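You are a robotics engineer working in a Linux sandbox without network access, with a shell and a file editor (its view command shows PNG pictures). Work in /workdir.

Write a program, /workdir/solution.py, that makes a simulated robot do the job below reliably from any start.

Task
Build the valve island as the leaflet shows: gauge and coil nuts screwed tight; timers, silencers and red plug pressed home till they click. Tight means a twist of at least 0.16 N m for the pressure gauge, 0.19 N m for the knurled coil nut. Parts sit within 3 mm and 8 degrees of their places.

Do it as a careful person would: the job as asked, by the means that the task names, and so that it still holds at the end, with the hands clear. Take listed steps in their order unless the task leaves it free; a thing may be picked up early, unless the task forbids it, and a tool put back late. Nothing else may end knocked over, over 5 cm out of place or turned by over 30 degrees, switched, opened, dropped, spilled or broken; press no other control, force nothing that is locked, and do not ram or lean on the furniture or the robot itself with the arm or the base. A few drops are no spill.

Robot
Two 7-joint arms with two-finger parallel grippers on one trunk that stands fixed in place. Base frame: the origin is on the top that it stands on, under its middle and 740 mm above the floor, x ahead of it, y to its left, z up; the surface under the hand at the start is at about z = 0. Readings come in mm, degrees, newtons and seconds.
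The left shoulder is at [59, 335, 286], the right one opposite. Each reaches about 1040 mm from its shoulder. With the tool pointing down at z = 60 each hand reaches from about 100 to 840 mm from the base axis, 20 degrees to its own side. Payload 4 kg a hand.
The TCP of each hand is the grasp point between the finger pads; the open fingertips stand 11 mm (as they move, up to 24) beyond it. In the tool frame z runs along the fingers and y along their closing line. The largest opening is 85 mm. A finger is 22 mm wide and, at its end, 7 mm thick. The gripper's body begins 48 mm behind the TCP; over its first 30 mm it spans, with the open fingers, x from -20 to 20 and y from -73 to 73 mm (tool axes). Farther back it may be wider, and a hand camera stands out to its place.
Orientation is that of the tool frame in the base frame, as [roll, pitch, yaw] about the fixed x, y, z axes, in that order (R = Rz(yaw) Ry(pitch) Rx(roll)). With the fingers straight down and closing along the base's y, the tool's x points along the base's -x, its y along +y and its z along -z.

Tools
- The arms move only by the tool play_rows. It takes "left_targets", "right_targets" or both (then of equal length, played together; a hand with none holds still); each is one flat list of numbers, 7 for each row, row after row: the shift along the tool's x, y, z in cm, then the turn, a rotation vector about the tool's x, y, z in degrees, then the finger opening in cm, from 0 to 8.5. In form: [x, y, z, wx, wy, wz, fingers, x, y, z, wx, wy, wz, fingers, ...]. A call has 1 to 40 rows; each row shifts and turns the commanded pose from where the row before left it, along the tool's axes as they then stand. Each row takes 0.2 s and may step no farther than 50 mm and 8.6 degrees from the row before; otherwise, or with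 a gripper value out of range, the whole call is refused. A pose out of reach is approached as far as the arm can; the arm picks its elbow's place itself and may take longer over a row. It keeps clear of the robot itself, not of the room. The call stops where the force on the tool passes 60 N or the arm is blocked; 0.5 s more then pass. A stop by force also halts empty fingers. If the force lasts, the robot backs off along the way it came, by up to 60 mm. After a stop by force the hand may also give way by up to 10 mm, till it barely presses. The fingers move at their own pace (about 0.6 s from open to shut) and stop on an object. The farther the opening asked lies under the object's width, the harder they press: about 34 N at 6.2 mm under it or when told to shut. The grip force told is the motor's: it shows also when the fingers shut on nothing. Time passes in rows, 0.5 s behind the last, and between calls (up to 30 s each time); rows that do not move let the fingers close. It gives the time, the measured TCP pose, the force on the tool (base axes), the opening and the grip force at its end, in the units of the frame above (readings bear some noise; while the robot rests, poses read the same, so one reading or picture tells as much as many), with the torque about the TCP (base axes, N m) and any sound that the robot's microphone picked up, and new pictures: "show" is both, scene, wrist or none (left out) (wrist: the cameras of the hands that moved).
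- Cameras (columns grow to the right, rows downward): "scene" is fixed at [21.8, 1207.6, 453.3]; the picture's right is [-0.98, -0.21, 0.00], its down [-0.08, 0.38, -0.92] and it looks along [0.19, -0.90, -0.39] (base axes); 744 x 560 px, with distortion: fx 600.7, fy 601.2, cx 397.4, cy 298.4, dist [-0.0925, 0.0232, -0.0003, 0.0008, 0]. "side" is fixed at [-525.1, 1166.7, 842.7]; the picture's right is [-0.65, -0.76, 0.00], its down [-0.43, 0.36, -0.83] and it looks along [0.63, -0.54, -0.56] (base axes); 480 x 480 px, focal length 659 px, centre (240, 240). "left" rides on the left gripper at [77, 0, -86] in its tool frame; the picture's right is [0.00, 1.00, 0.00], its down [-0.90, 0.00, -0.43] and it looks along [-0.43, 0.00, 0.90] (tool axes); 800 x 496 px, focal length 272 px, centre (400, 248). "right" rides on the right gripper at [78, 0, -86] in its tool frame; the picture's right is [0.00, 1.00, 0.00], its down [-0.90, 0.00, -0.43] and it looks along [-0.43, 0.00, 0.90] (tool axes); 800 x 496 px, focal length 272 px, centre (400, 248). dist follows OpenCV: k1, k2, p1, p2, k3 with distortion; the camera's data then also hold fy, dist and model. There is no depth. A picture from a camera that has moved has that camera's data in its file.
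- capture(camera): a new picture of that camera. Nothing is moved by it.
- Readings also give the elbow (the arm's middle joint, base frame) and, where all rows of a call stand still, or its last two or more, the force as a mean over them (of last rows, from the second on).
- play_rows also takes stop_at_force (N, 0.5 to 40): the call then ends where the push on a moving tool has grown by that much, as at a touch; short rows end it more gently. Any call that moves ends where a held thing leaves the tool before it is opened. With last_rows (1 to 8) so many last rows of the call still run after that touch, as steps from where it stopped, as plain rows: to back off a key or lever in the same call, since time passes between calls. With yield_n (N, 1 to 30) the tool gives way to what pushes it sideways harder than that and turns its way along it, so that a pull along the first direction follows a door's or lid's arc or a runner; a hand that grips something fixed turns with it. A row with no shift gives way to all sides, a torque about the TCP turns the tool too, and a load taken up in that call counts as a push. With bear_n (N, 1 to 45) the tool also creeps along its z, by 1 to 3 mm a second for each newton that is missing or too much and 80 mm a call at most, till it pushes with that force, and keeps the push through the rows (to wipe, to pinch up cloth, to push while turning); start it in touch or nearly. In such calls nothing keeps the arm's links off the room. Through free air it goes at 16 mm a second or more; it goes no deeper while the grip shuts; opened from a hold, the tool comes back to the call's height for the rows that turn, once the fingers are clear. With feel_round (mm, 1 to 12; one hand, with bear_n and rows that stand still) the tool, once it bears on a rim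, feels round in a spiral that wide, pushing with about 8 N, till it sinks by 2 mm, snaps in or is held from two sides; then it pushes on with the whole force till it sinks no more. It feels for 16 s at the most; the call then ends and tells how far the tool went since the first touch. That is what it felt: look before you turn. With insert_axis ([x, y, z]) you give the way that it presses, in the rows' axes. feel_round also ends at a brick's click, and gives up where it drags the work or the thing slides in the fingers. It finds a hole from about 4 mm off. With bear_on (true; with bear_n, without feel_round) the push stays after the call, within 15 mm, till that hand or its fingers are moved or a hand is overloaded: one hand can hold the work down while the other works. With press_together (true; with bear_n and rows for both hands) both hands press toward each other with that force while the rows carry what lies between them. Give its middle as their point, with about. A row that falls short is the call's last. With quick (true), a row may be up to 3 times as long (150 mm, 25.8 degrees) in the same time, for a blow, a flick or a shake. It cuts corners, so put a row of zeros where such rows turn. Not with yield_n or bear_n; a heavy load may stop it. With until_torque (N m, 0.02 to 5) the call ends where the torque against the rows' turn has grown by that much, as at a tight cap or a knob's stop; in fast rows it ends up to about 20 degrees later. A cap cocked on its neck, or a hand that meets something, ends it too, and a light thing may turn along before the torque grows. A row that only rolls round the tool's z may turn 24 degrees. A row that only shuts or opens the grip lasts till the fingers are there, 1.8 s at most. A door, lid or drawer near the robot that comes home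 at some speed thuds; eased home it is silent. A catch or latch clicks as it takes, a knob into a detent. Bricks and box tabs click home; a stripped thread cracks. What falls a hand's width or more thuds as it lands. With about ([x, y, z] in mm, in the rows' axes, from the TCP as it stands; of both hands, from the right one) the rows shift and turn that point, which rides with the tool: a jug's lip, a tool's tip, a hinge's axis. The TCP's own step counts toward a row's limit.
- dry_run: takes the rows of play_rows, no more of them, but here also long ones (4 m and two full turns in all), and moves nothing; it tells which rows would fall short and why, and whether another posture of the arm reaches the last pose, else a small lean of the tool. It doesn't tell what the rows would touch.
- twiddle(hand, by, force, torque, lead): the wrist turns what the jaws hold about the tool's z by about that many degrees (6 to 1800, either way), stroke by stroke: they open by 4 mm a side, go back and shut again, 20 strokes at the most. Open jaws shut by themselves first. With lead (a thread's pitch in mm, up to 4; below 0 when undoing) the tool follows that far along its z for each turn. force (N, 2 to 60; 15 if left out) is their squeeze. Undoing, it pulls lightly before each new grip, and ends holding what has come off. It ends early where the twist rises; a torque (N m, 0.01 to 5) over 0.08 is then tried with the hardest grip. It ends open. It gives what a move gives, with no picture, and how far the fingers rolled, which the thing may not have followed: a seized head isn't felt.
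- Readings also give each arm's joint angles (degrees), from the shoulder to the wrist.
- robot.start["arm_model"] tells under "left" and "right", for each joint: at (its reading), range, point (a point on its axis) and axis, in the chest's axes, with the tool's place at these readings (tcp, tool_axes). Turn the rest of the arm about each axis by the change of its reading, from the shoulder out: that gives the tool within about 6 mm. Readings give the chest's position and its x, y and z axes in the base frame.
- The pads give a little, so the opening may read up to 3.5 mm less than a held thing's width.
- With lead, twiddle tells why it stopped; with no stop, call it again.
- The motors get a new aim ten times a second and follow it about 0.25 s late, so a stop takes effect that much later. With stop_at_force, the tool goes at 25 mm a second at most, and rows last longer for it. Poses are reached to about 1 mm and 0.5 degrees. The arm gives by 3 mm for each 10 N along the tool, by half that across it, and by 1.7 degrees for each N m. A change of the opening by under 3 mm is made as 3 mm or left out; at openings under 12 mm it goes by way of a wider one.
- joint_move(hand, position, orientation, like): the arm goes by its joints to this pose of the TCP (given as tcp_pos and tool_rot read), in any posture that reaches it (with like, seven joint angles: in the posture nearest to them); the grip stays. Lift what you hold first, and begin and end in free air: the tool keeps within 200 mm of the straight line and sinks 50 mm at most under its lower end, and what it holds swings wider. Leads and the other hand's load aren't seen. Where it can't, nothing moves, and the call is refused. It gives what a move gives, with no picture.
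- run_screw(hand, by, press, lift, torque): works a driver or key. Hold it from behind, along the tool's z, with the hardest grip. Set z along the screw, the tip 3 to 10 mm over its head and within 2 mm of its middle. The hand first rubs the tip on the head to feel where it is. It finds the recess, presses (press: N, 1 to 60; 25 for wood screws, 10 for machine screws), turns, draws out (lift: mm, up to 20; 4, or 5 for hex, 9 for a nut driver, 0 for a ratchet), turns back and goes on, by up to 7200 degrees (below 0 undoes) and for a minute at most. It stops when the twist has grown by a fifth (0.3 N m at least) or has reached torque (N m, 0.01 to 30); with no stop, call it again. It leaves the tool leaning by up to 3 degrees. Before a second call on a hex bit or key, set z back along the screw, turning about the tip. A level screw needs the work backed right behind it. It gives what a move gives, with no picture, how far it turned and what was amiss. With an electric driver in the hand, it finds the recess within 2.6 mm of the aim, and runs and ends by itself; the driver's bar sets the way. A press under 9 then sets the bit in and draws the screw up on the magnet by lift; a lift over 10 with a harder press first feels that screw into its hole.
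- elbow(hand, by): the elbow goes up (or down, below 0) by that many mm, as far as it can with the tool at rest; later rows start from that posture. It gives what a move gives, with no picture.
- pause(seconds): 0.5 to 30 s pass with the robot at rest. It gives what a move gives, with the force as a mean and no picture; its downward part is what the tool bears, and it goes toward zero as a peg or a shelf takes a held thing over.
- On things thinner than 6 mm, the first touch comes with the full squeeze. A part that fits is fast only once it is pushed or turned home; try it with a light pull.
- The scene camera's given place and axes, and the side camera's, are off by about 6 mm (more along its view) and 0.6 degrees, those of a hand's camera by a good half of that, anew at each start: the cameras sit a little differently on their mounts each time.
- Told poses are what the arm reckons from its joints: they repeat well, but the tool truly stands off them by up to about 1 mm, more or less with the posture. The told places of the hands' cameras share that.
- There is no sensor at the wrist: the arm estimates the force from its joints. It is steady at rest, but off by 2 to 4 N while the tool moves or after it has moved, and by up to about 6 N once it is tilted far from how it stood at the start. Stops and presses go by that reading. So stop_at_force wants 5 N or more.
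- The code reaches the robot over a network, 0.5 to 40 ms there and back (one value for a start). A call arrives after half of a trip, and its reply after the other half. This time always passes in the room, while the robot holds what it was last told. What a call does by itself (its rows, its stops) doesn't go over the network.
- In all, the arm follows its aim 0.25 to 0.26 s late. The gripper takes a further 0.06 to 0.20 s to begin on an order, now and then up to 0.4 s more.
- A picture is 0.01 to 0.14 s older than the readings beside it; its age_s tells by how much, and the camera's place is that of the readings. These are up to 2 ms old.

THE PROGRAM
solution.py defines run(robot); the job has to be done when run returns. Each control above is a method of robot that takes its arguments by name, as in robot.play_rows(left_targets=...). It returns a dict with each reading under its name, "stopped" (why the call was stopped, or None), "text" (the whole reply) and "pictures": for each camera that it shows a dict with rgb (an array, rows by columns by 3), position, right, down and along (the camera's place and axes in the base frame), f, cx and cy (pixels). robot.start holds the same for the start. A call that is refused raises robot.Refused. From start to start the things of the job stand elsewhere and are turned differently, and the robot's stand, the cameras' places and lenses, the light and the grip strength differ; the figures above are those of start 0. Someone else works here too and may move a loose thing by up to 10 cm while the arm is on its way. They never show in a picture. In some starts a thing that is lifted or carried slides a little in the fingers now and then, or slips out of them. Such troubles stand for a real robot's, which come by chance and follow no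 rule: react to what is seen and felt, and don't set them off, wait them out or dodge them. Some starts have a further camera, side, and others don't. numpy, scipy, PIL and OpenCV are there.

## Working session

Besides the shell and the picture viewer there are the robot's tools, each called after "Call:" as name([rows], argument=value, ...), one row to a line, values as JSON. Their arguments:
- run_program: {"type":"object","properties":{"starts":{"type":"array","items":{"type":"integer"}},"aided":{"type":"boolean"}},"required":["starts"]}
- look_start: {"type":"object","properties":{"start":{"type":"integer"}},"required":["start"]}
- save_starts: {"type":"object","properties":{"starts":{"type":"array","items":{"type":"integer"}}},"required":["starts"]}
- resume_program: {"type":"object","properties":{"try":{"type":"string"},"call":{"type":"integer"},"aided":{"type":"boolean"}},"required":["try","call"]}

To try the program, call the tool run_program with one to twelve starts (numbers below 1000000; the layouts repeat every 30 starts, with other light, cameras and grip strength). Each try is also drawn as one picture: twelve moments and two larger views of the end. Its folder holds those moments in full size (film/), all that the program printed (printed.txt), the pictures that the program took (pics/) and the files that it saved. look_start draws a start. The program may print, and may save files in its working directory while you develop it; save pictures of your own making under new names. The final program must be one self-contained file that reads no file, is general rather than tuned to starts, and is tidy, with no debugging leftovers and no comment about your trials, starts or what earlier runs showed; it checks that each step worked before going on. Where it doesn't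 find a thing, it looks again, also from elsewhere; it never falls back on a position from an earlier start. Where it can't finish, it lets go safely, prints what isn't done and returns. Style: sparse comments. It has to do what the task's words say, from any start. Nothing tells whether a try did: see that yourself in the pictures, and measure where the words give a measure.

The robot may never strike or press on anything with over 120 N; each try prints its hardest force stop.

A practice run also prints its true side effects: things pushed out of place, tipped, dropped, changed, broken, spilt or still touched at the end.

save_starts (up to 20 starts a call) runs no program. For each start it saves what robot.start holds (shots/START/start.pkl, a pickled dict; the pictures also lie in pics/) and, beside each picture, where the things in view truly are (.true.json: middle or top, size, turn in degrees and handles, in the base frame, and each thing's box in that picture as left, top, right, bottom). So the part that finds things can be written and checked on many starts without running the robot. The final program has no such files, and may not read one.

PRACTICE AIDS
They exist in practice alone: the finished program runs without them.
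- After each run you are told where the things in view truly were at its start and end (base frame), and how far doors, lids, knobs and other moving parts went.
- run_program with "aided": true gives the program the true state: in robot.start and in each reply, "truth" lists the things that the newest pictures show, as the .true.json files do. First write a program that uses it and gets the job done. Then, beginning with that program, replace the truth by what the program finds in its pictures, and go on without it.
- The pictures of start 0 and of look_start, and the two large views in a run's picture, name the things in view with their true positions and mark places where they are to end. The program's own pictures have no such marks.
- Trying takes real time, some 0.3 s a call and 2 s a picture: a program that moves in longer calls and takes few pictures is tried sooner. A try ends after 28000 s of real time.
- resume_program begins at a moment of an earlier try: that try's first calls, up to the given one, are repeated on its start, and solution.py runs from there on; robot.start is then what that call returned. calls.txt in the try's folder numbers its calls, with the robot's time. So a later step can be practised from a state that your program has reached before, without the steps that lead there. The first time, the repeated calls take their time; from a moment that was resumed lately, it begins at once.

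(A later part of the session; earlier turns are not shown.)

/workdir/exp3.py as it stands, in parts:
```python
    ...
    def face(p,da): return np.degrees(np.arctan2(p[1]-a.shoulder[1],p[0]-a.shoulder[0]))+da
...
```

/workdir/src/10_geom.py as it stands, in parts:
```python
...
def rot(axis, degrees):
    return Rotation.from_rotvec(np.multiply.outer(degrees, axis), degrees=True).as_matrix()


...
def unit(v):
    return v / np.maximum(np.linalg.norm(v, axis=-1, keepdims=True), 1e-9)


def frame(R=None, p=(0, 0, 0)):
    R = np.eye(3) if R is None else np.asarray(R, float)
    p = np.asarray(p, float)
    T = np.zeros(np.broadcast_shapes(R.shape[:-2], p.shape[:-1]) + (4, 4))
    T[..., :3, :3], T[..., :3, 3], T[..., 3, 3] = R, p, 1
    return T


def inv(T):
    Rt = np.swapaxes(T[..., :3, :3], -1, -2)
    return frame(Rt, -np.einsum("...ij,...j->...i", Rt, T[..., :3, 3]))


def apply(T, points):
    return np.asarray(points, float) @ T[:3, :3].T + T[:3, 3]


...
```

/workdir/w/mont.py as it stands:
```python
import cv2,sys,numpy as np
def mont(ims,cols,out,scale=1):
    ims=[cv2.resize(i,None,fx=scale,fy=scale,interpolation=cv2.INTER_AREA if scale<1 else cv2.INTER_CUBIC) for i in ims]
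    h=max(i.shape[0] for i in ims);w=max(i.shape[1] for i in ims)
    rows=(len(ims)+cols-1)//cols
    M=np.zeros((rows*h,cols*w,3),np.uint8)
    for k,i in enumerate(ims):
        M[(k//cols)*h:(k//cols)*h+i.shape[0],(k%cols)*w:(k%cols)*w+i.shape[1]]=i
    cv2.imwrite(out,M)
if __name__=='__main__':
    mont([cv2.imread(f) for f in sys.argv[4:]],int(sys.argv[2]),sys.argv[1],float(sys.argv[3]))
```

View /workdir/w/a.png

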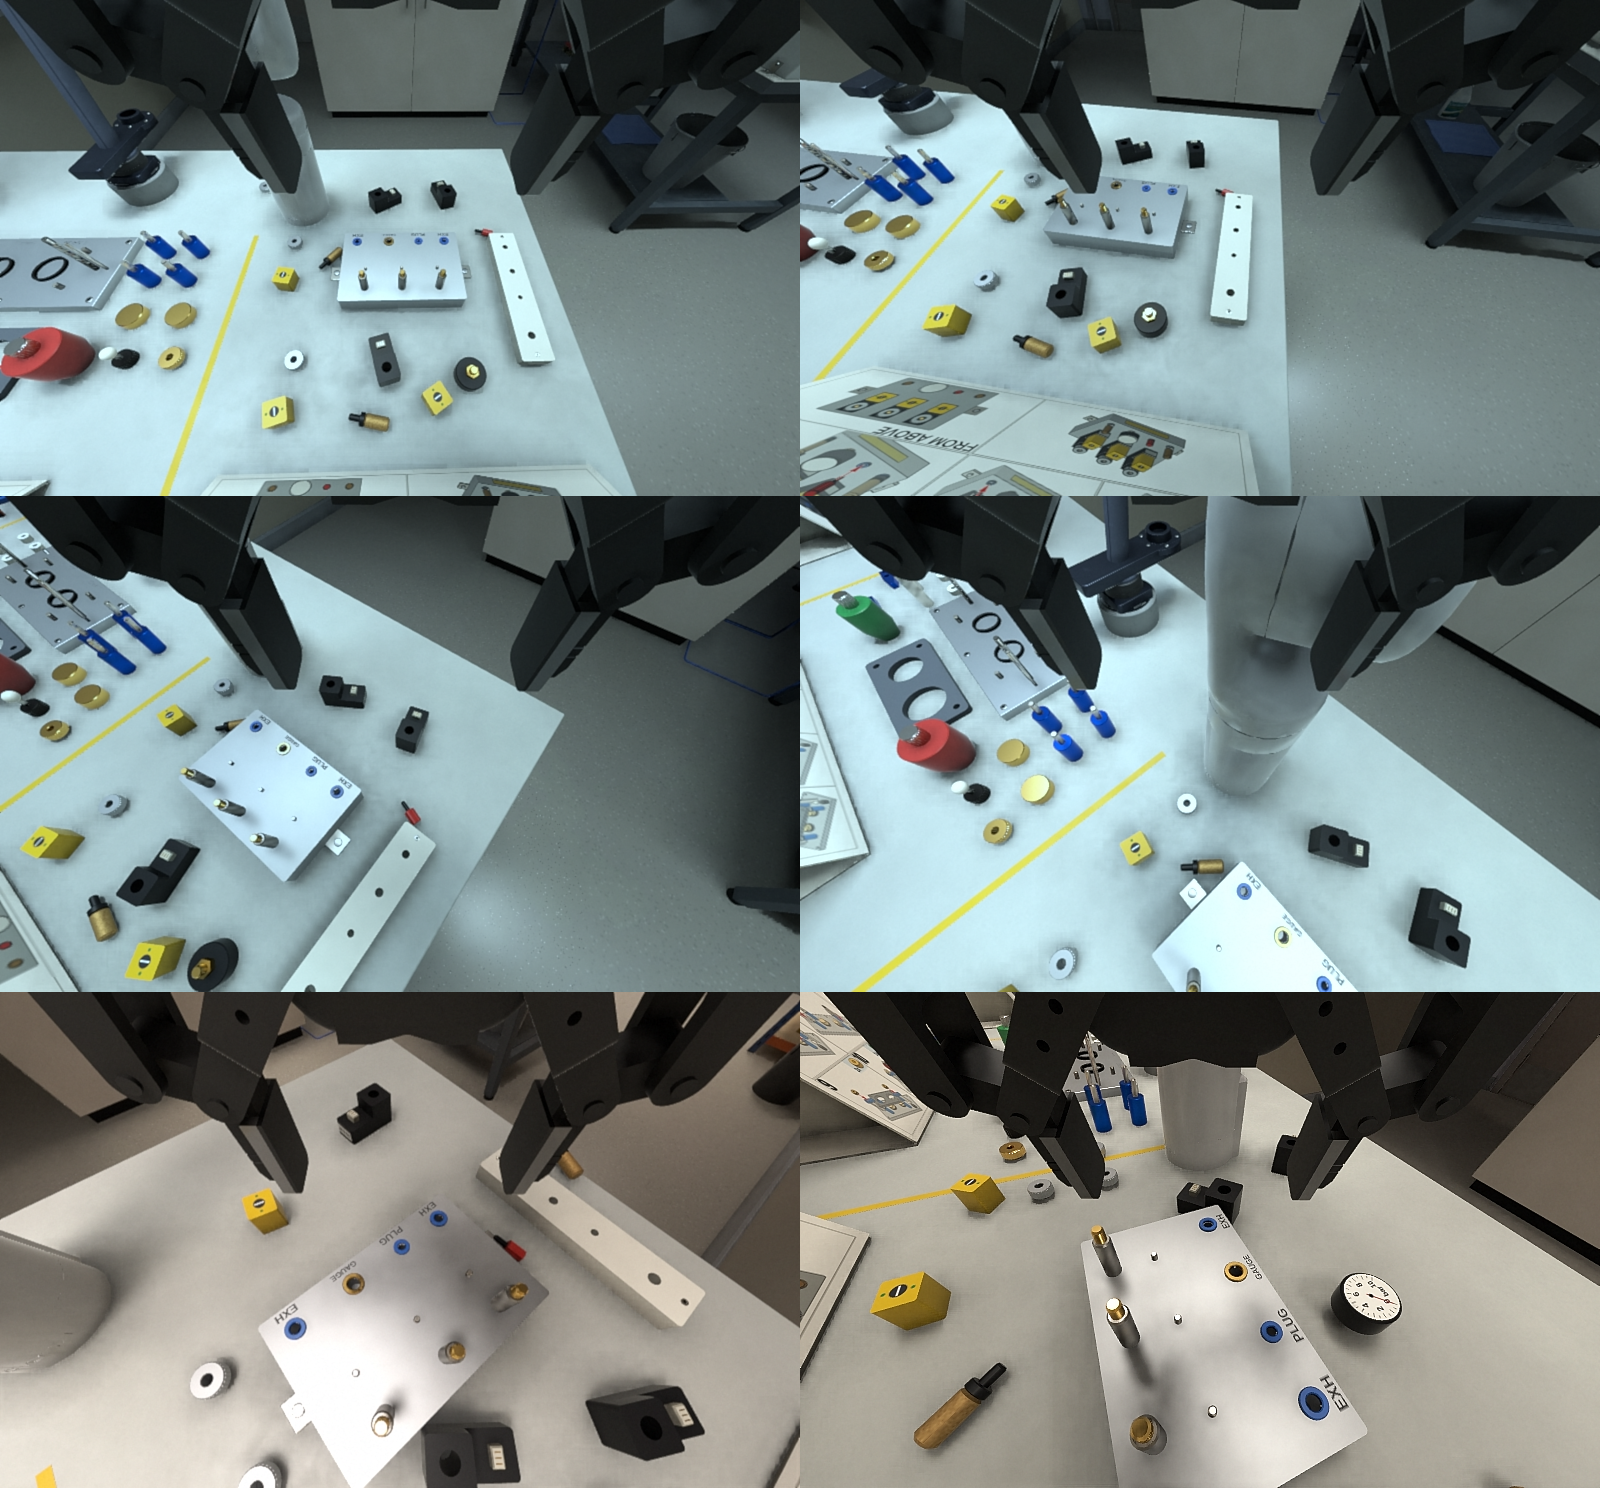

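```bash
cd /workdir; cat > src/20_body.py <<'E'


# ---------------------------------------------------------------- shapes

SIDES = np.column_stack([np.cos(np.arange(24) * np.pi / 12), np.sin(np.arange(24) * np.pi / 12)])
FACES = np.vstack([np.column_stack([SIDES, np.zeros(24)]), Z, -Z])


def block(x0, x1, y0, y1, z0, z1, colour=None, corner=0.0):
    return ((x0 + x1) / 2, (y0 + y1) / 2, abs(x1 - x0) / 2, abs(y1 - y0) / 2, corner, z0, z1), colour


def rod(radius, z0, z1, colour=None, x=0.0, y=0.0):
    return (x, y, radius, radius, radius, z0, z1), colour


def outline(solid, spacing, corners=True):
    """Points, outward normals and lengths round a solid's cross-section."""
    x, y, a, b, r = solid[:5]
    points, normals, lengths = [], [], []
    for k, (sx, sy) in enumerate([(1, 1), (-1, 1), (-1, -1), (1, -1)]):
        centre = np.array([x + sx * (a - r), y + sy * (b - r)])
        if r > 0 and (corners or r > 0.9 * min(a, b)):
            n = max(2, int(r * 1.57 / spacing + 0.437))
            t = (k + (np.arange(n) + 0.5) / n) * np.pi / 2
            normals.append(np.column_stack([np.cos(t), np.sin(t)]))
            points.append(centre + r * normals[-1])
            lengths.append(np.full(n, r * np.pi / 2 / n))
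        length = 2 * ((b if k % 2 else a) - r)
        if length > 0.1:
            n = max(1, int(length / spacing + 0.437))
            out, way = SIDES[(6 * k + 6) % 24], SIDES[(6 * k + 12) % 24]
            points.append(centre + r * out + np.outer((np.arange(n) + 0.5) / n * length, way))
            normals.append(np.tile(out, (n, 1)))
            lengths.append(np.full(n, length / n))
    return np.vstack(points), np.vstack(normals), np.concatenate(lengths)


def lifted(points, z):
    return np.column_stack([points, np.broadcast_to(z, len(points))])


class Body:
    """Upright prisms with rounded corners; one of no thickness is a mark on a face."""

    def __init__(self, *pieces):
        self.pieces = pieces
        self.solids = np.array([p[0] for p in pieces], float)
        self.colours = [p[1] for p in pieces]
        self.thick = np.minimum(self.solids[:, 6] - self.solids[:, 5], self.solids[:, 2:4].min(1)) > 0.5
        s = self.bulk = self.solids[self.thick]
        sides = s[:, :2] @ SIDES.T + (s[:, 2:4] - s[:, 4:5]) @ abs(SIDES.T) + s[:, 4:5]
        self.planes = np.column_stack([sides, s[:, 6], -s[:, 5]])
        low = np.column_stack([s[:, :2] - s[:, 2:4], s[:, 5]]).min(0)
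        high = np.column_stack([s[:, :2] + s[:, 2:4], s[:, 6]]).max(0)
        self.middle, self.radius = (low + high) / 2, np.linalg.norm(high - low) / 2
        self.cache = {}

    def distances(self, points):
        s, p = self.bulk, np.asarray(points)[..., None, :]
        qx, qy = abs(p[..., 0] - s[:, 0]) - s[:, 2] + s[:, 4], abs(p[..., 1] - s[:, 1]) - s[:, 3] + s[:, 4]
        side = np.hypot(np.maximum(qx, 0), np.maximum(qy, 0)) + np.minimum(np.maximum(qx, qy), 0) - s[:, 4]
        end = np.maximum(s[:, 5] - p[..., 2], p[..., 2] - s[:, 6])
        return np.hypot(np.maximum(side, 0), np.maximum(end, 0)) + np.minimum(np.maximum(side, end), 0)

    def distance(self, points):
        return self.distances(points).min(-1)

    def hides(self, points, eye, grow=-0.4):
        way = eye - points
        t = np.clip(np.sum((self.middle - points) * way, -1) / np.sum(way * way, -1), 0, 1)
        near = np.linalg.norm(points + t[:, None] * way - self.middle, axis=1) < self.radius + 2 * abs(grow)
        rate = (way[near] @ FACES.T)[:, None] + 1e-9
        t = (self.planes + grow - (points[near] @ FACES.T)[:, None]) / rate
        hidden = np.zeros(len(points), bool)
        hidden[near] = (np.where(rate < 0, t, 0).max(-1) < np.where(rate > 0, t, 1).min(-1)).any(-1)
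        return hidden

    def edges(self, eye, spacing):
        """Points and tangents of the rims and of the outlines seen from eye, hidden ones included."""
        if ("rims", spacing) not in self.cache:
            rims = []
            for solid, colour in zip(self.solids, self.colours):
                p, n, _ = outline(solid, spacing, corners=False)
                for z in sorted(set(solid[5:])) if colour else []:
                    rims.append(np.hstack([lifted(p, z), lifted(n[:, ::-1] * [-1, 1], 0)]))
            self.cache["rims", spacing] = np.vstack(rims)
        found = [self.cache["rims", spacing]]
        for (x, y, a, b, r, z0, z1), colour in zip(self.solids, self.colours):
            n = int((z1 - z0) / spacing + 0.137)
            for side in (-1, 1) if n and colour else ():
                p = np.array([x, y])
                for _ in range(3):
                    out = side * unit((eye[:2] - p)[::-1] * [-1, 1])
                    p = [x, y] + np.sign(out) * [a - r, b - r] + r * out
                heights = z0 + (np.arange(n) + 0.5) / n * (z1 - z0)
                found.append(np.hstack([lifted(np.tile(p, (n, 1)), heights), np.tile(Z, (n, 1))]))
        found = np.vstack(found)
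        return found[:, :3], found[:, 3:]

    def skin(self, spacing):
        """Points on the surface with their normals, areas and colours."""
        if ("skin", spacing) not in self.cache:
            rows, colours = [], []
            for i in np.flatnonzero(self.thick):
                x, y, a, b, r, z0, z1 = solid = self.solids[i]
                p, n, length = outline(solid, spacing)
                nx, ny, nz = (max(2, round(v / spacing)) for v in (2 * a, 2 * b, z1 - z0))
                own = [np.column_stack([lifted(p, z0 + (k + 0.5) / nz * (z1 - z0)), lifted(n, 0), length * (z1 - z0) / nz])
                       for k in range(nz)]
                grid = ((np.mgrid[:nx, :ny].reshape(2, -1).T + 0.5) / [nx, ny] * 2 - 1) * [a, b]
                grid = grid[np.linalg.norm(np.maximum(abs(grid) - [a - r, b - r], 0), axis=1) <= r] + [x, y]
                area = (4 * a * b - 0.858 * r * r) / len(grid)
                own += [np.hstack([lifted(grid, z), np.tile([0, 0, s, area], (len(grid), 1))]) for z, s in ((z0, -1), (z1, 1))]
                rows.append(np.vstack(own))
                colours += [self.colours[i]] * len(rows[-1])
            rows, colours = np.vstack(rows), np.array(colours, object)
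            for i in np.flatnonzero(~self.thick):
                x, y, a, b, r, z0, z1 = self.solids[i]
                q = np.maximum(abs(rows[:, :2] - [x, y]) - [a - r, b - r], 0)
                colours[(np.linalg.norm(q, axis=1) <= r + 0.01) & (rows[:, 2] > z0 - 0.01) & (rows[:, 2] < z1 + 0.01)] = self.colours[i]
            bare = self.distance(rows[:, :3] + 0.2 * rows[:, 3:6]) > 0
            self.cache["skin", spacing] = rows[bare, :3], rows[bare, 3:6], rows[bare, 6], colours[bare]
        return self.cache["skin", spacing]

    def cloud(self, spacing):
        """Surface points, rims included."""
        if ("cloud", spacing) not in self.cache:
            rims = [lifted(outline(s, spacing)[0], z) for s in self.bulk for z in s[5:]]
            self.cache["cloud", spacing] = np.vstack([self.skin(spacing)[0], *rims])
        return self.cache["cloud", spacing]


def fingertip(opening):
    """How far the fingertips stand beyond the TCP."""
    return np.sqrt(57.5 ** 2 - (opening / 2 - 5.7) ** 2) - 33.0


def gripper(opening):
    h, t = opening / 2, fingertip(opening)
    pieces = []
    for s in (-1, 1):
        pieces += [block(-11, 11, s * h, s * (h + 7), t - 37.5, t, "pad"),
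                   block(-8, 8, s * (h + 6), s * (h + 13), t - 40, t - 7),
                   block(-14, 14, s * (h + 1), s * (h + 20), t - 52, t - 33),
                   block(-14, 14, s * (h + 10), s * (h + 33), t - 64, t - 45),
                   block(-19.5, 19.5, s * min(h, 8), s * (h + 14), t - 75, t - 40)]
    wide = max(h + 33, 64)
    return Body(*pieces, block(-20, 20, -wide, wide, -95, t - 60), rod(40, -150, -62))
E
cat > lib_fit.py <<'E'
import pickle
def load(f):
    d=pickle.load(open(f,'rb'));pic=d['pic']
    tool=d['tool'] if 'tool' in d else frame(d['R'],d['p'])
    return View(pic,tool,d.get('width',85),d.get('truth'))
class View:
    def __init__(s,pic,tool,width,truth=None):
        s.rgb=pic['rgb'];s.tool=tool;s.width=width;s.truth=truth;s.f=pic['f'];s.c=np.array([pic['cx'],pic['cy']])-0.5
        U,_,V=np.linalg.svd(np.column_stack([pic['right'],pic['down'],pic['along']]))
        s.told=frame(U@V,pic['position']);s.mount=inv(tool)@s.told;s.cam=s.told
        s.tone=cv2.GaussianBlur(s.rgb.astype(np.float32),(0,0),0.7)
    def project(s,P,cam=None):
        cam=s.cam if cam is None else cam
        q=(P-cam[:3,3])@cam[:3,:3]
        return s.c+s.f*q[...,:2]/np.maximum(q[...,2:],1)
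    def match(s,uv,n,reach):
        k=np.arange(-reach-1.5,reach+1.51,0.5);t=n[:,::-1]*[-1,1]
        g=(uv[:,None,None]+k[None,:,None,None]*n[:,None,None]+np.array([-1,0,1.])[None,None,:,None]*t[:,None,None]).astype(np.float32)
        prof=cv2.remap(s.tone,g.reshape(len(uv),-1,2),None,cv2.INTER_CUBIC).reshape(len(uv),len(k),3,3).mean(2)
        d=np.linalg.norm(prof[:,2:]-prof[:,:-2],axis=-1)/1.73;k=k[2:-2]
        a,b,c=d[:,:-2],d[:,1:-1],d[:,2:]
        peak=(b>=a)&(b>c)&(b>3)
        sc=np.where(peak,np.sqrt(b)*np.exp(-0.5*(k/(0.7*reach))**2),0);i=sc.argmax(1);j=np.arange(len(uv))
        a,b,c=a[j,i],b[j,i],c[j,i]
        return k[i]+0.25*(a-c)/np.minimum(a-2*b+c,-1e-6),np.where(sc[j,i]>0,b/(b+8),0)
def twist(v): return frame(rot(v[3:6],1.0),v[:3])
def solve(x,sig,setup,views,reaches,spacing=2.0,tol=0.4,fingers=True):
    """setup(x)-> list of (view index, body, T, cam)"""
    x=np.array(x,float);x0=x.copy();sig=np.array(sig,float)
    for reach in reaches:
        S=setup(x);M=[]
        for i,body,T,cam in S:
            v=views[i];eye=apply(inv(T),cam[:3,3]);P,D=body.edges(eye,spacing);W=apply(T,P)
            ok=~body.hides(P,eye)
            for i2,b2,T2,_ in S:
                if i2==i and b2 is not body: ok&=~b2.hides(apply(inv(T2),W),apply(inv(T2),cam[:3,3]))
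            if fingers: ok&=~gripper(v.width).hides(apply(inv(v.tool),W),apply(inv(v.tool),cam[:3,3]),2.5)
            uv=v.project(W,cam);t=v.project(W+0.1*D@T[:3,:3].T,cam)-uv
            ok&=(uv>5).all(1)&(uv<[794,490]).all(1)
            n=unit(t[ok])[:,::-1]*[-1,1];uv=uv[ok]
            off,w=v.match(uv,n,reach) if ok.any() else (np.zeros(0),np.zeros(0))
            M.append((ok,n,uv+off[:,None]*n,w,eye))
        def res(x):
            return np.concatenate([((views[i].project(apply(T,body.edges(eye,spacing)[0][ok]),cam)-q)*n).sum(1) for (i,body,T,cam),(ok,n,q,w,eye) in zip(setup(x),M)])
        r=res(x);J=np.column_stack([(res(x+1e-4*e)-r)/1e-4 for e in np.eye(len(x))]);w0=np.concatenate([m[3] for m in M]);dx=np.zeros(len(x))
        for it in range(6):
            e=r+J@dx;w=w0/(1+(e/max(tol,reach/4))**2)**2/0.25
            H=J.T@(J*w[:,None])+np.diag(1/sig**2)
            dx=np.linalg.solve(H,-J.T@(w*r)-(x-x0)/sig**2)
        x=x+dx
    e=r+J@dx
    return x,np.sqrt(np.diag(np.linalg.inv(H))),np.median(abs(e[w0>0])),M
def draw(v,items,scale=3,crop=None,gamma=.8):
    im=cv2.resize((255*(v.rgb[...,::-1]/255.)**gamma).astype(np.uint8),None,fx=scale,fy=scale,interpolation=cv2.INTER_CUBIC);allp=[]
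    for body,T,cam in items:
        eye=apply(inv(T),cam[:3,3]);P,D=body.edges(eye,1.5);P=P[~body.hides(P,eye)]
        uv=(v.project(apply(T,P),cam)+.5)*scale-.5;allp.append(uv)
        for p in uv:
            if abs(p).max()<1e4: cv2.circle(im,tuple(int(a) for a in np.round(p)),1 if scale>3.5 else 0,(255,0,255),-1)
    if crop:
        c=(np.vstack(allp).min(0)+np.vstack(allp).max(0))/2
        im=cv2.getRectSubPix(im,crop,tuple(np.round(c)+.5))
    return im
E
cat > w/dev.py <<'E'
import sys; sys.path.insert(0,'/workdir/w')
from mont import mont
for f in ('src/10_geom.py','src/20_body.py','lib_fit.py'): exec(open('/workdir/'+f).read())
np.set_printoptions(suppress=True,precision=2,linewidth=160)
E
cat > w/fitman.py <<'E'
exec(open('/workdir/w/dev.py').read())
D=dict(a=62.5,b=95,H=30,px=-42.5,y1=73,y2=30,y3=-19,y4=-73,R1=8,R2=7,R3=8.5,r1=4,r2=3,r3=5,h1=31.5,h3=31.5,sx=42,sy=56,sr=5.5,sz=66,tr=4,tz=77,qx=10,qr=2.5,qz=36)
def man(d):
    globals().update({'_'+k:v for k,v in d.items()})
    P=[block(-_a,_a,-_b,_b,0,_H,'m',3)]
    for y,R,r,h in((_y1,_R1,_r1,_h1),(_y2,_R2,_r2,_h1),(_y3,_R3,_r3,_h3),(_y4,_R1,_r1,_h1)):
        P+=[rod(R,h,h,'b',_px,y),rod(r,h,h,'d',_px,y)]
    for y in(-_sy,0,_sy):
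        P+=[rod(_sr,_H,_sz,'m',_sx,y),rod(_tr,_sz,_tz,'m',_sx,y),rod(_qr,_H,_qz,'m',_qx,y)]
    return Body(*P)
for st,c in ((2,(257,561)),(21,(257,561)),(12,(207,511)),(27,(157,561))):
    V=[load(f'/workdir/runs/006_start{st}/v{i}.pkl') for i in (5,6,7,3,4,2)]
    keys=list(D)
    def setup(x):
        B=man(dict(zip(keys,x[12:]))) if len(x)>12 else B0
        T=frame(p=[*c,0])@twist(x[6:12])
        return [(i,B,T,v.tool@V[0].mount@twist(x[:6])) for i,v in enumerate(V)]
    B0=man(D)
    x,s,e,_=solve(np.zeros(12),[3,3,3,.4,.4,.4,10,10,.3,.05,.05,2],setup,V,[12,10,8,6,4,3],spacing=3)
    x,s,e,_=solve(np.r_[x,list(D.values())],[3,3,3,.4,.4,.4,10,10,.3,.05,.05,2]+[1.5]*len(D),setup,V,[3,2,2,1.5],spacing=2)
    print(st,V[0].mount[:3,3],x[:12],e);print({k:round(float(v),1) for k,v in zip(keys,x[12:])})
    if st==27:
        S=setup(x);cv2.imwrite('/workdir/w/a.png',draw(V[0],[S[0][1:]],4,(1400,1100)))
E
python3 w/fitman.py
```

```text
2 [ 76.95  -0.62 -86.4 ] [ 1.04 -0.48 -3.75  0.49 -0.34  0.47  3.15  4.14  1.43  0.   -0.01 -0.01] 0.18398041563249007
{'a': 62.7, 'b': 95.1, 'H': 31.6, 'px': -43.0, 'y1': 73.0, 'y2': 30.0, 'y3': -19.9, 'y4': -73.0, 'R1': 8.0, 'R2': 7.0, 'R3': 9.2, 'r1': 3.6, 'r2': 2.7, 'r3': 5.3, 'h1': 32.9, 'h3': 33.0, 'sx': 42.1, 'sy': 56.0, 'sr': 6.0, 'sz': 68.6, 'tr': 3.9, 'tz': 76.9, 'qx': 10.0, 'qr': 2.5, 'qz': 39.1}
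21 [ 75.97  -0.2  -86.5 ] [ 1.09 -0.58  1.93 -0.    0.14 -0.42  3.44  3.63  1.45 -0.05 -0.09 -0.01] 0.21316991057040774
{'a': 62.6, 'b': 94.9, 'H': 31.2, 'px': -43.0, 'y1': 73.0, 'y2': 30.0, 'y3': -19.9, 'y4': -72.8, 'R1': 8.1, 'R2': 7.0, 'R3': 9.2, 'r1': 3.7, 'r2': 2.8, 'r3': 5.4, 'h1': 32.7, 'h3': 33.0, 'sx': 42.0, 'sy': 55.8, 'sr': 6.0, 'sz': 67.9, 'tr': 3.9, 'tz': 76.6, 'qx': 9.9, 'qr': 2.4, 'qz': 38.4}
12 [ 76.94   0.62 -86.53] [ 2.37 -0.92 12.13  0.17 -0.13 -0.45  3.23  4.38  0.4   0.03 -0.03  0.12] 0.1806612158330977
{'a': 62.8, 'b': 95.5, 'H': 31.0, 'px': -43.1, 'y1': 73.3, 'y2': 30.2, 'y3': -20.0, 'y4': -73.2, 'R1': 8.1, 'R2': 7.0, 'R3': 9.2, 'r1': 3.6, 'r2': 2.6, 'r3': 5.4, 'h1': 32.2, 'h3': 32.8, 'sx': 42.3, 'sy': 56.2, 'sr': 6.0, 'sz': 67.9, 'tr': 3.9, 'tz': 76.2, 'qx': 10.1, 'qr': 2.5, 'qz': 37.5}
27 [ 76.21  -0.03 -86.77] [-1.91 -1.3  -2.89 -0.64 -0.02 -0.49  3.5   4.08 -0.36 -0.02  0.03  0.11] 0.21482046110429823
{'a': 62.6, 'b': 95.1, 'H': 31.0, 'px': -43.1, 'y1': 73.2, 'y2': 30.1, 'y3': -19.9, 'y4': -73.0, 'R1': 8.2, 'R2': 7.1, 'R3': 9.3, 'r1': 3.3, 'r2': 2.9, 'r3': 5.5, 'h1': 32.1, 'h3': 32.5, 'sx': 42.2, 'sy': 56.1, 'sr': 6.1, 'sz': 66.3, 'tr': 3.9, 'tz': 75.9, 'qx': 10.1, 'qr': 2.5, 'qz': 36.2}
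```

View /workdir/w/a.png

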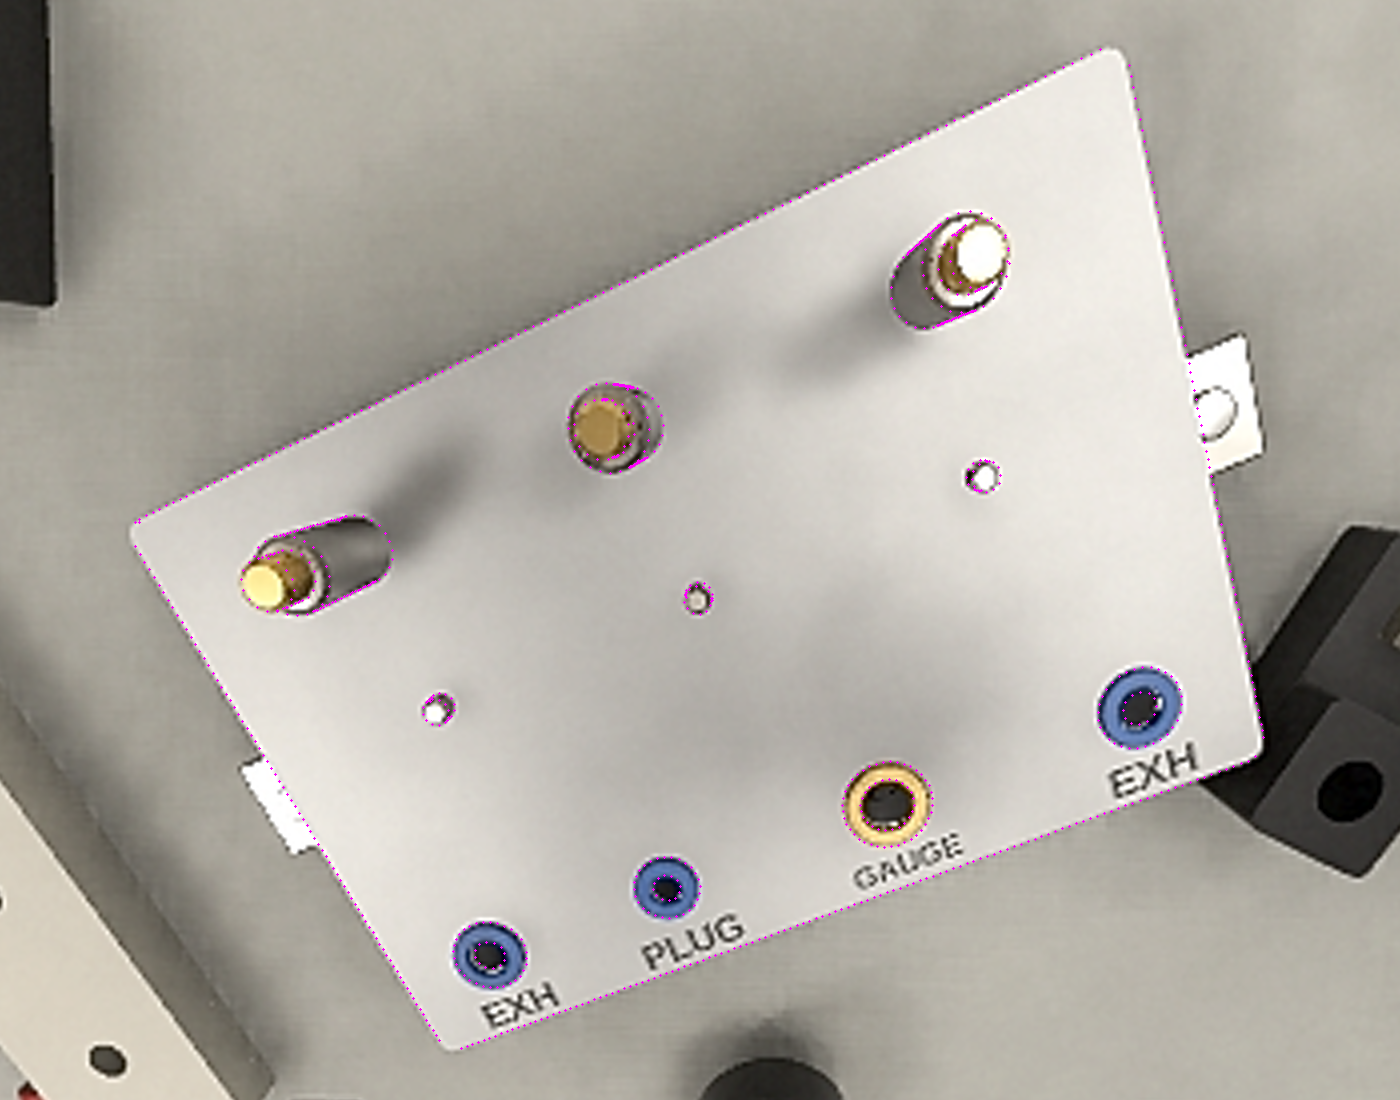

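```bash
cd /workdir; cat >> w/dev.py <<'E'
P_=[block(-62.5,62.5,-95,95,0,32,'m',3)]
for y,R,r,h in((73,8,3.7,33.3),(30,7,2.8,33.3),(-20,9.1,5.4,33.7),(-73,8,3.7,33.3)): P_+=[rod(R,h,h,'b',-43,y),rod(r,h,h,'d',-43,y)]
for y in(-56,0,56): P_+=[rod(6,32,68,'m',42,y),rod(3.9,68,77.3,'m',42,y),rod(2.5,32,38.5,'m',10,y)]
MAN=Body(*P_)
def calib(V,c):
    def setup(x):
        T=frame(p=[*c,0])@twist(x[6:12])
        return [(i,MAN,T,v.tool@V[0].mount@twist(x[:6])) for i,v in enumerate(V)]
    x,s,e,_=solve(np.zeros(12),[3,3,6,.4,.4,.4,10,10,.6,.05,.05,2],setup,V,[12,10,8,6,4,3,2,2],spacing=3)
    print('calib',x,e)
    return V[0].mount@twist(x[:6])
E
cat > w/fitparts.py <<'E'
exec(open('/workdir/w/dev.py').read())
M0=calib([load(f'/workdir/runs/003_start0/m{i}.pkl') for i in range(4)],(210,515))
MS={0:M0}
for st,c in ((2,(260,565)),(21,(260,565)),(12,(210,515)),(27,(160,565))):
    MS[st]=calib([load(f'/workdir/runs/006_start{st}/v{i}.pkl') for i in (5,6,7,3,4,2)],c)
pickle.dump(MS,open('/workdir/w/mounts.pkl','wb'))
class N:
    def __init__(s,d): s.__dict__.update(d)
def coil(d): return Body(block(-d.t,15,-15,15,0,36,'k',2),block(-47,-d.t,-15,15,0,d.h,'k',2),rod(d.r,36,36,'k',d.bx),block(d.cx-d.ca,d.cx+d.ca,-d.cb,d.cb,d.h,d.ch,'w',.5),block(-47,-47,-d.lb,d.lb,d.l0,d.l1,'w'))
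def timer(d): return Body(block(-d.a,d.a,-d.a,d.a,0,30,'y',2),rod(d.r,d.dz,d.dz,'k'),rod(d.lr,30,30,'g',0,d.ly),rod(d.lr,30,30,'g',0,-d.ly))
def nut(d): return Body(rod(d.R,d.h,14,'m'),rod(7.5,0,d.h,'m'),rod(d.r,14,14,'k'))
def gauge(d): return Body(rod(5,0,8,'b'),rod(7.5,8,d.h,'b'),rod(d.R,d.h,d.H,'k'),rod(d.r,d.H,d.H,'w'))
def sil(d): return Body(rod(d.r,0,d.h,'k'),rod(d.cr,d.h,d.ch,'k'),rod(d.R,d.ch,d.H,'b'))
def plug(d): return Body(rod(d.r,0,d.h,'k'),rod(d.R,d.h,d.H,'r'))
def views(st,files):
    V=[load('/workdir/runs/'+f+'.pkl') for f in files]
    for v in V: v.cam=v.tool@MS[st]
    return V
own=lambda n:views(0,[f'005_start0/{n}_{k}' for k in('down','near','above')]+[f'004_start0/{n}_{k}' for k in('near','above')])
def lying(c,yaw,L,s=-1): return frame(rot(Z,yaw)@rot(Y,90),c)@frame(p=[0,0,-L/2])
jobs=[(coil,dict(t=15,h=18,r=6.5,bx=0,cx=-32,ca=4,cb=6,ch=26,lb=12,l0=4,l1=14),own('coil'),frame(rot(Z,-24),[414,314,0])@frame(p=[16,0,0])),
(timer,dict(a=13.5,r=5.5,dz=30,lr=1.5,ly=9.5),own('timer'),frame(rot(Z,171+90),[267,261,0])),
(nut,dict(R=12.5,h=5,r=4.2),own('nut'),frame(p=[316,297,0])),
(gauge,dict(h=17,R=20,H=37,r=18.5),own('gauge'),frame(p=[376,414,0])),
(sil,dict(r=4,h=16,cr=7.5,ch=22,R=8,H=50),views(27,[f'006_start27/v{i}' for i in(6,5,7,2,3)]),lying([309,554,8],36,50)),
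(plug,dict(r=3,h=16,R=7,H=32),views(0,[f'003_start0/leaf{i}' for i in(2,3,4)]+['003_start0/m1','003_start0/m0']),lying([415,504,7],17+180,32))]
ims=[]
for fn,D,V,T0 in jobs:
    keys=list(D)
    def setup(x):
        B=fn(N(dict(zip(keys,x[6:]))));T=frame(p=x[:3])@T0@frame(rot(x[3:6],1.))
        return [(i,B,T,v.cam) for i,v in enumerate(V)]
    x,s,e,_=solve(np.r_[np.zeros(6),list(D.values())],[2,2,.7,1,1,1]+[2]*len(D),setup,V,[5,4,3,3,2,2,1.5],spacing=1.5)
    print(fn.__name__,x[:6],round(e,2),{k:round(float(v),1) for k,v in zip(keys,x[6:])})
    ims.append(draw(V[0],[setup(x)[0][1:]],4 if len(ims)<4 else 5,(500,500)))
mont(ims,3,'/workdir/w/a.png')
E
python3 w/fitparts.py
```

```text
calib [-1.95  2.73 -3.75  0.03  0.24 -0.15  0.02 -4.16  0.18  0.05 -0.05 -0.09] 0.20616782224211058
calib [ 0.95 -0.68 -3.35  0.47 -0.31  0.48  0.16  0.1   0.9   0.   -0.01 -0.  ] 0.21386883541477628
calib [ 1.11 -0.55  1.83 -0.    0.13 -0.41  0.44 -0.34  0.82 -0.03 -0.06 -0.03] 0.25768152213810647
calib [ 2.03 -1.29 12.99  0.12 -0.04 -0.38  0.22  0.35 -0.52 -0.03  0.01  0.1 ] 0.21906389833835904
calib [-1.9  -1.23 -2.7  -0.62 -0.02 -0.47  0.53  0.1  -1.36 -0.    0.06  0.11] 0.2318934680506267
coil [ 0.12 -0.14  0.12 -0.44 -2.19  0.19] 0.28 {'t': 14.2, 'h': 18.0, 'r': 6.8, 'bx': 1.2, 'cx': -30.7, 'ca': 3.6, 'cb': 5.6, 'ch': 26.1, 'lb': 11.6, 'l0': 5.2, 'l1': 17.9}
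timer [-1.54 -3.82  0.85  0.02  0.33  0.25] 0.16 {'a': 13.4, 'r': 5.3, 'dz': 30.2, 'lr': 0.0, 'ly': 7.7}
nut [-0.67 -4.21  0.59  0.76 -0.3  -0.  ] 0.32 {'R': 11.7, 'h': 3.7, 'r': 4.5}
gauge [-0.84 -4.32 -0.3   0.19  0.76  0.01] 0.19 {'h': 13.8, 'R': 17.8, 'H': 37.8, 'r': 17.8}
sil [ 0.95  0.52 -1.78  0.09  0.28 -0.  ] 0.27 {'r': 3.8, 'h': 13.8, 'cr': 7.7, 'ch': 21.3, 'R': 7.7, 'H': 47.4}
plug [-0.95 -1.46 -0.09 -0.37 -0.11  0.  ] 0.36 {'r': 0.0, 'h': 15.3, 'R': 9.2, 'H': 30.9}
```

View /workdir/w/a.png

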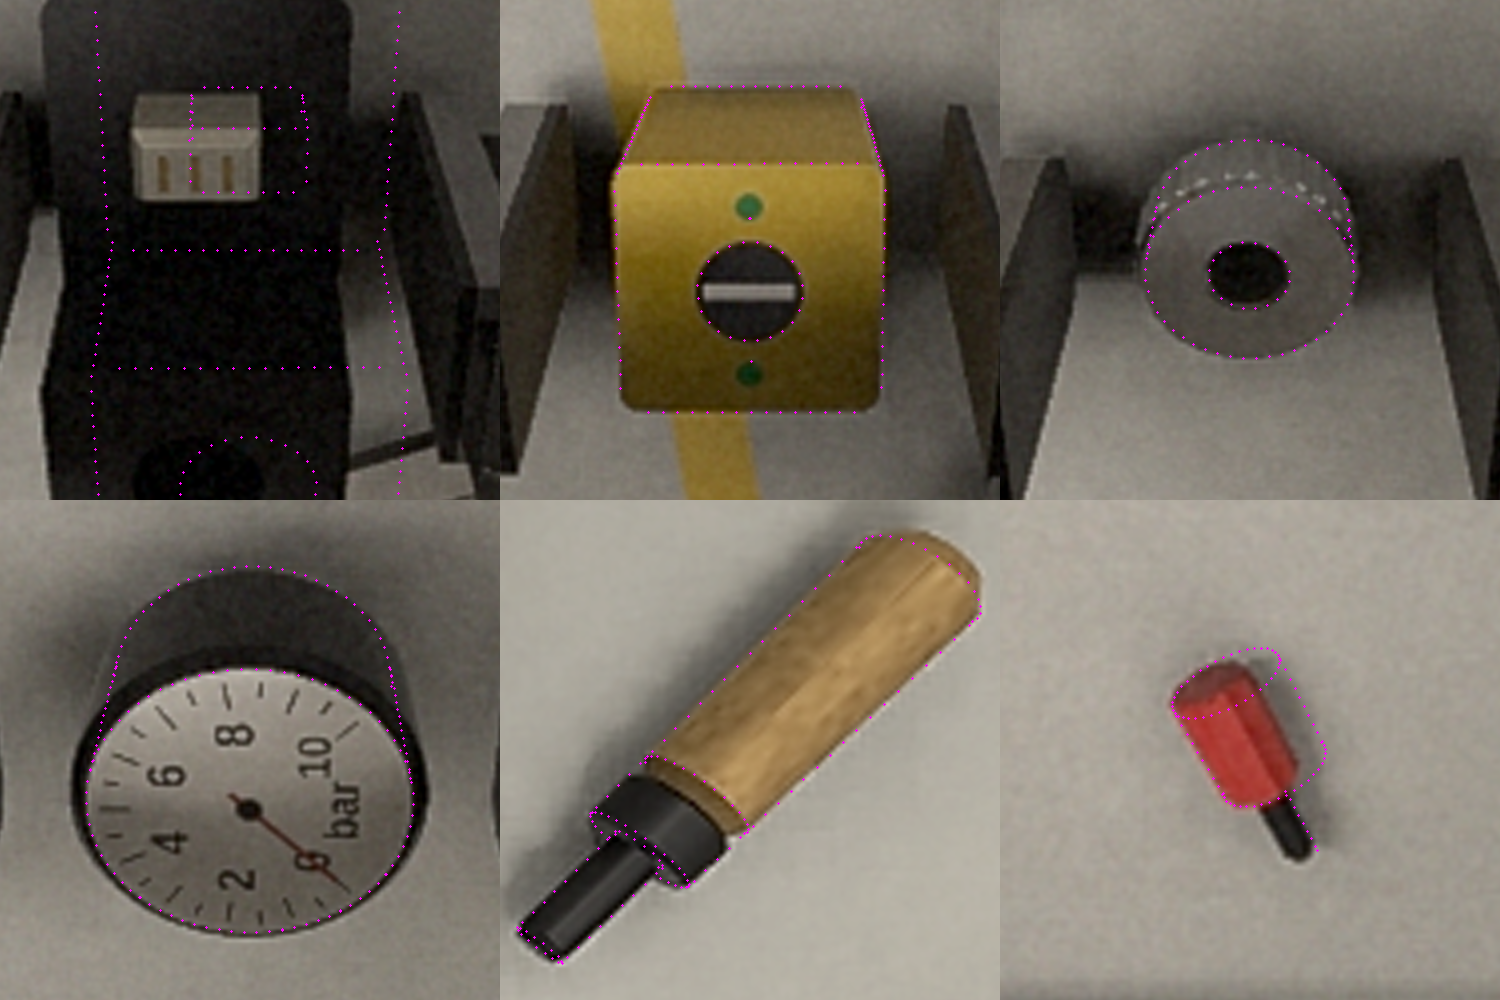

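```bash
cd /workdir; python3 - <<'E'
s=open('src/20_body.py').read()
a=s.index('    def edges(self');b=s.index('    def skin(self')
s=s[:a]+'''    def edges(self, eye, spacing):
        """Rims and outlines as seen from eye: points, tangents, ways inward and colour contrasts."""
        if ("rims", spacing) not in self.cache:
            rims = []
            for solid, colour, thick in zip(self.solids, self.colours, self.thick):
                p, n, _ = outline(solid, spacing, corners=False)
                for z, up in ((solid[5], -1), (solid[6], 1)) if colour and thick else ((solid[6], 0),) if colour else ():
                    rims.append(np.hstack([lifted(p, z), lifted(n[:, ::-1] * [-1, 1], 0), -lifted(n, up),
                                           np.tile(CONTRAST[colour], (len(p), 1))]))
            self.cache["rims", spacing] = np.vstack(rims)
        rims = self.cache["rims", spacing].copy()
        facing = (rims[:, :3] - eye) * rims[:, 6:9]
        rims[(facing[:, 0] + facing[:, 1] > 0) & (facing[:, 2] > 0), 9:] = 0
        found = [rims]
        for (x, y, a, b, r, z0, z1), colour in zip(self.solids, self.colours):
            n = int((z1 - z0) / spacing + 0.137)
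            for side in (-1, 1) if n and colour else ():
                p = np.array([x, y])
                for _ in range(3):
                    out = side * unit((eye[:2] - p)[::-1] * [-1, 1])
                    p = [x, y] + np.sign(out) * [a - r, b - r] + r * out
                rows = np.tile([*p, 0, *Z, *-out, 0, *CONTRAST[colour]], (n, 1))
                rows[:, 2] = z0 + (np.arange(n) + 0.5) / n * (z1 - z0)
                found.append(rows)
        return np.split(np.vstack(found), 4, axis=1)

'''+s[b:]
s=s.replace('''FACES = np.vstack([np.column_stack([SIDES, np.zeros(24)]), Z, -Z])
''','''FACES = np.vstack([np.column_stack([SIDES, np.zeros(24)]), Z, -Z])
CONTRAST = {"black": (-1, -1, -1), "white": (1, 1, 1), "metal": (0, 0, 0), "yellow": (1, 1, -2),
            "bronze": (1, 0, -1), "red": (2, -1, -1), "blue": (-1, 0, 1)}
''').replace('"pad"','"black"')
open('src/20_body.py','w').write(s)
s=open('lib_fit.py').read()
s=s.replace('def match(s,uv,n,reach):','def match(s,uv,n,reach,C):')
s=s.replace("d=np.linalg.norm(prof[:,2:]-prof[:,:-2],axis=-1)/1.73;k=k[2:-2]","g=prof[:,2:]-prof[:,:-2];d=np.linalg.norm(g,axis=-1)/1.73;k=k[2:-2]")
s=s.replace("peak=(b>=a)&(b>c)&(b>3)","peak=(b>=a)&(b>c)&(b>3)&((g[:,1:-1]*C[:,None]).sum(-1)>=0)")
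s=s.replace("P,D=body.edges(eye,spacing);W","P,D,I,C=body.edges(eye,spacing);W").replace("P,D=body.edges(eye,1.5)","P=body.edges(eye,1.5)[0]")
s=s.replace("n=unit(t[ok])[:,::-1]*[-1,1];uv=uv[ok]","n=unit(t)[:,::-1]*[-1,1];n=(n*np.where(((v.project(W+0.1*I@T[:3,:3].T,cam)-uv)*n).sum(1)<0,-1,1)[:,None])[ok];uv=uv[ok]")
s=s.replace("v.match(uv,n,reach)","v.match(uv,n,reach,C[ok])")
open('lib_fit.py','w').write(s)
s=open('w/dev.py').read()
s=s.replace("'m'","'metal'").replace("rod(R,h,h,'b',-43,y),rod(r,h,h,'d',-43,y)","rod(R,h,h,'metal' if y==-20 else 'blue',-43,y),rod(r,h,h,'black',-43,y)")
s=s.replace("def calib(V,c):","def calib(V,c,sp=10):").replace(".4,10,10,.6",".4,sp,sp,.6").replace("    print('calib',x,e)\n","")
open('w/dev.py','w').write(s)
s=open('w/fitparts.py').read()
for a,b in dict(k='black',w='white',y='yellow',g='metal',m='metal',b='bronze',r='red').items(): s=s.replace(f",'{a}'",f",'{b}'")
s=s.replace("(210,515))\nMS","(210,515),.01)\nMS")
s=s.replace(",block(-47,-47,-d.lb,d.lb,d.l0,d.l1,'white')","").replace(",lb=12,l0=4,l1=14","")
s=s.replace("rod(d.R,d.h,d.H,'black'),rod(d.r,d.H,d.H,'white'))","rod(d.R2,d.h,d.h2,'black'),rod(d.R,d.h2,d.H,'black'),rod(d.r,d.H,d.H,'white'))").replace("dict(h=17,R=20,H=37,r=18.5)","dict(h=15,R=20,H=37,r=18,R2=19.5,h2=33)")
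s=s.replace("dict(r=4,h=16,cr=7.5,ch=22,R=8,H=50)","dict(r=4,h=15,cr=7.5,ch=21,R=8,H=49)")
s+='''
ims=[]
V=[v for st in (2,21,12,27) for v in views(st,[f'006_start{st}/v{i}' for i in(5,6,7)])]+views(0,[f'005_start0/{n}_{k}' for k in('down','near') for n in ('nut','timer','gauge')])
for grp in (V[:3],V[3:6],V[6:9],V[9:12],V[12:13],V[14:15]):
    def setup(x):
        out=[]
        for i,v in enumerate(grp):
            h=v.width/2 if len(grp)>1 else (45.2 if grp[0] is V[12] else 60.4)/2;t=fingertip(2*h)+x[3];h+=x[4]
            out.append((i,Body(*[block(-x[6],x[6],s*h,s*(h+x[5]),t-37.5,t,'black') for s in(-1,1)]),v.tool@frame(p=[x[0],x[1],0]),v.cam))
        return out
    x,s,e,_=solve([0,0,0,0,0,7,11],[1,1,1,2,1,1,.01],setup,grp,[5,4,3,2,2],spacing=1.5,fingers=False)
    print('pads',x,e)
    ims.append(draw(grp[0],[setup(x)[0][1:]],4,(1500,420),.6))
mont([ims[3],ims[4]],1,'/workdir/w/b.png')
'''
open('w/fitparts.py','w').write(s)
E
python3 w/fitparts.py
```

```text
coil [ 0.11 -0.32 -0.03  0.54 -2.1   0.52] 0.24 {'t': 14.4, 'h': 17.7, 'r': 6.4, 'bx': 0.6, 'cx': -31.7, 'ca': 3.8, 'cb': 6.1, 'ch': 28.1}
timer [-0.99 -0.07  0.93 -0.04 -0.32  0.14] 0.15 {'a': 13.4, 'r': 5.3, 'dz': 30.2, 'lr': 1.2, 'ly': 9.0}
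nut [-0.66 -0.1   0.64  0.61 -0.49 -0.  ] 0.33 {'R': 11.7, 'h': 3.6, 'r': 4.5}
gauge [ 0.61 -0.28  0.27  0.01 -0.67 -0.  ] 0.18 {'h': 16.7, 'R': 19.9, 'H': 35.5, 'r': 18.0, 'R2': 19.9, 'h2': 35.0}
sil [ 1.    0.44 -1.88  0.12  0.44 -0.  ] 0.26 {'r': 3.8, 'h': 13.9, 'cr': 7.8, 'ch': 19.3, 'R': 7.7, 'H': 47.4}
plug [-1.2  -0.39 -0.19  0.15 -0.01 -0.  ] 0.19 {'r': 2.8, 'h': 13.4, 'R': 6.6, 'H': 30.2}
pads [-0.84 -0.17  0.    0.2   0.59  6.41 11.  ] 0.12233595044208322
pads [-0.64 -0.    0.    0.36  0.45  6.26 11.  ] 0.15555339583636557
pads [-0.22  0.04  0.    1.26  0.47  6.46 11.  ] 0.12048945184801058
pads [ 0.39  0.1   0.    1.64  0.22  6.46 11.  ] 0.1181806840202589
pads [-0.61 -0.2   0.    0.9   0.17  6.61 11.  ] 0.09325699209941182
pads [-0.66 -0.18  0.    0.89  0.35  6.57 11.  ] 0.07109666418677385
```

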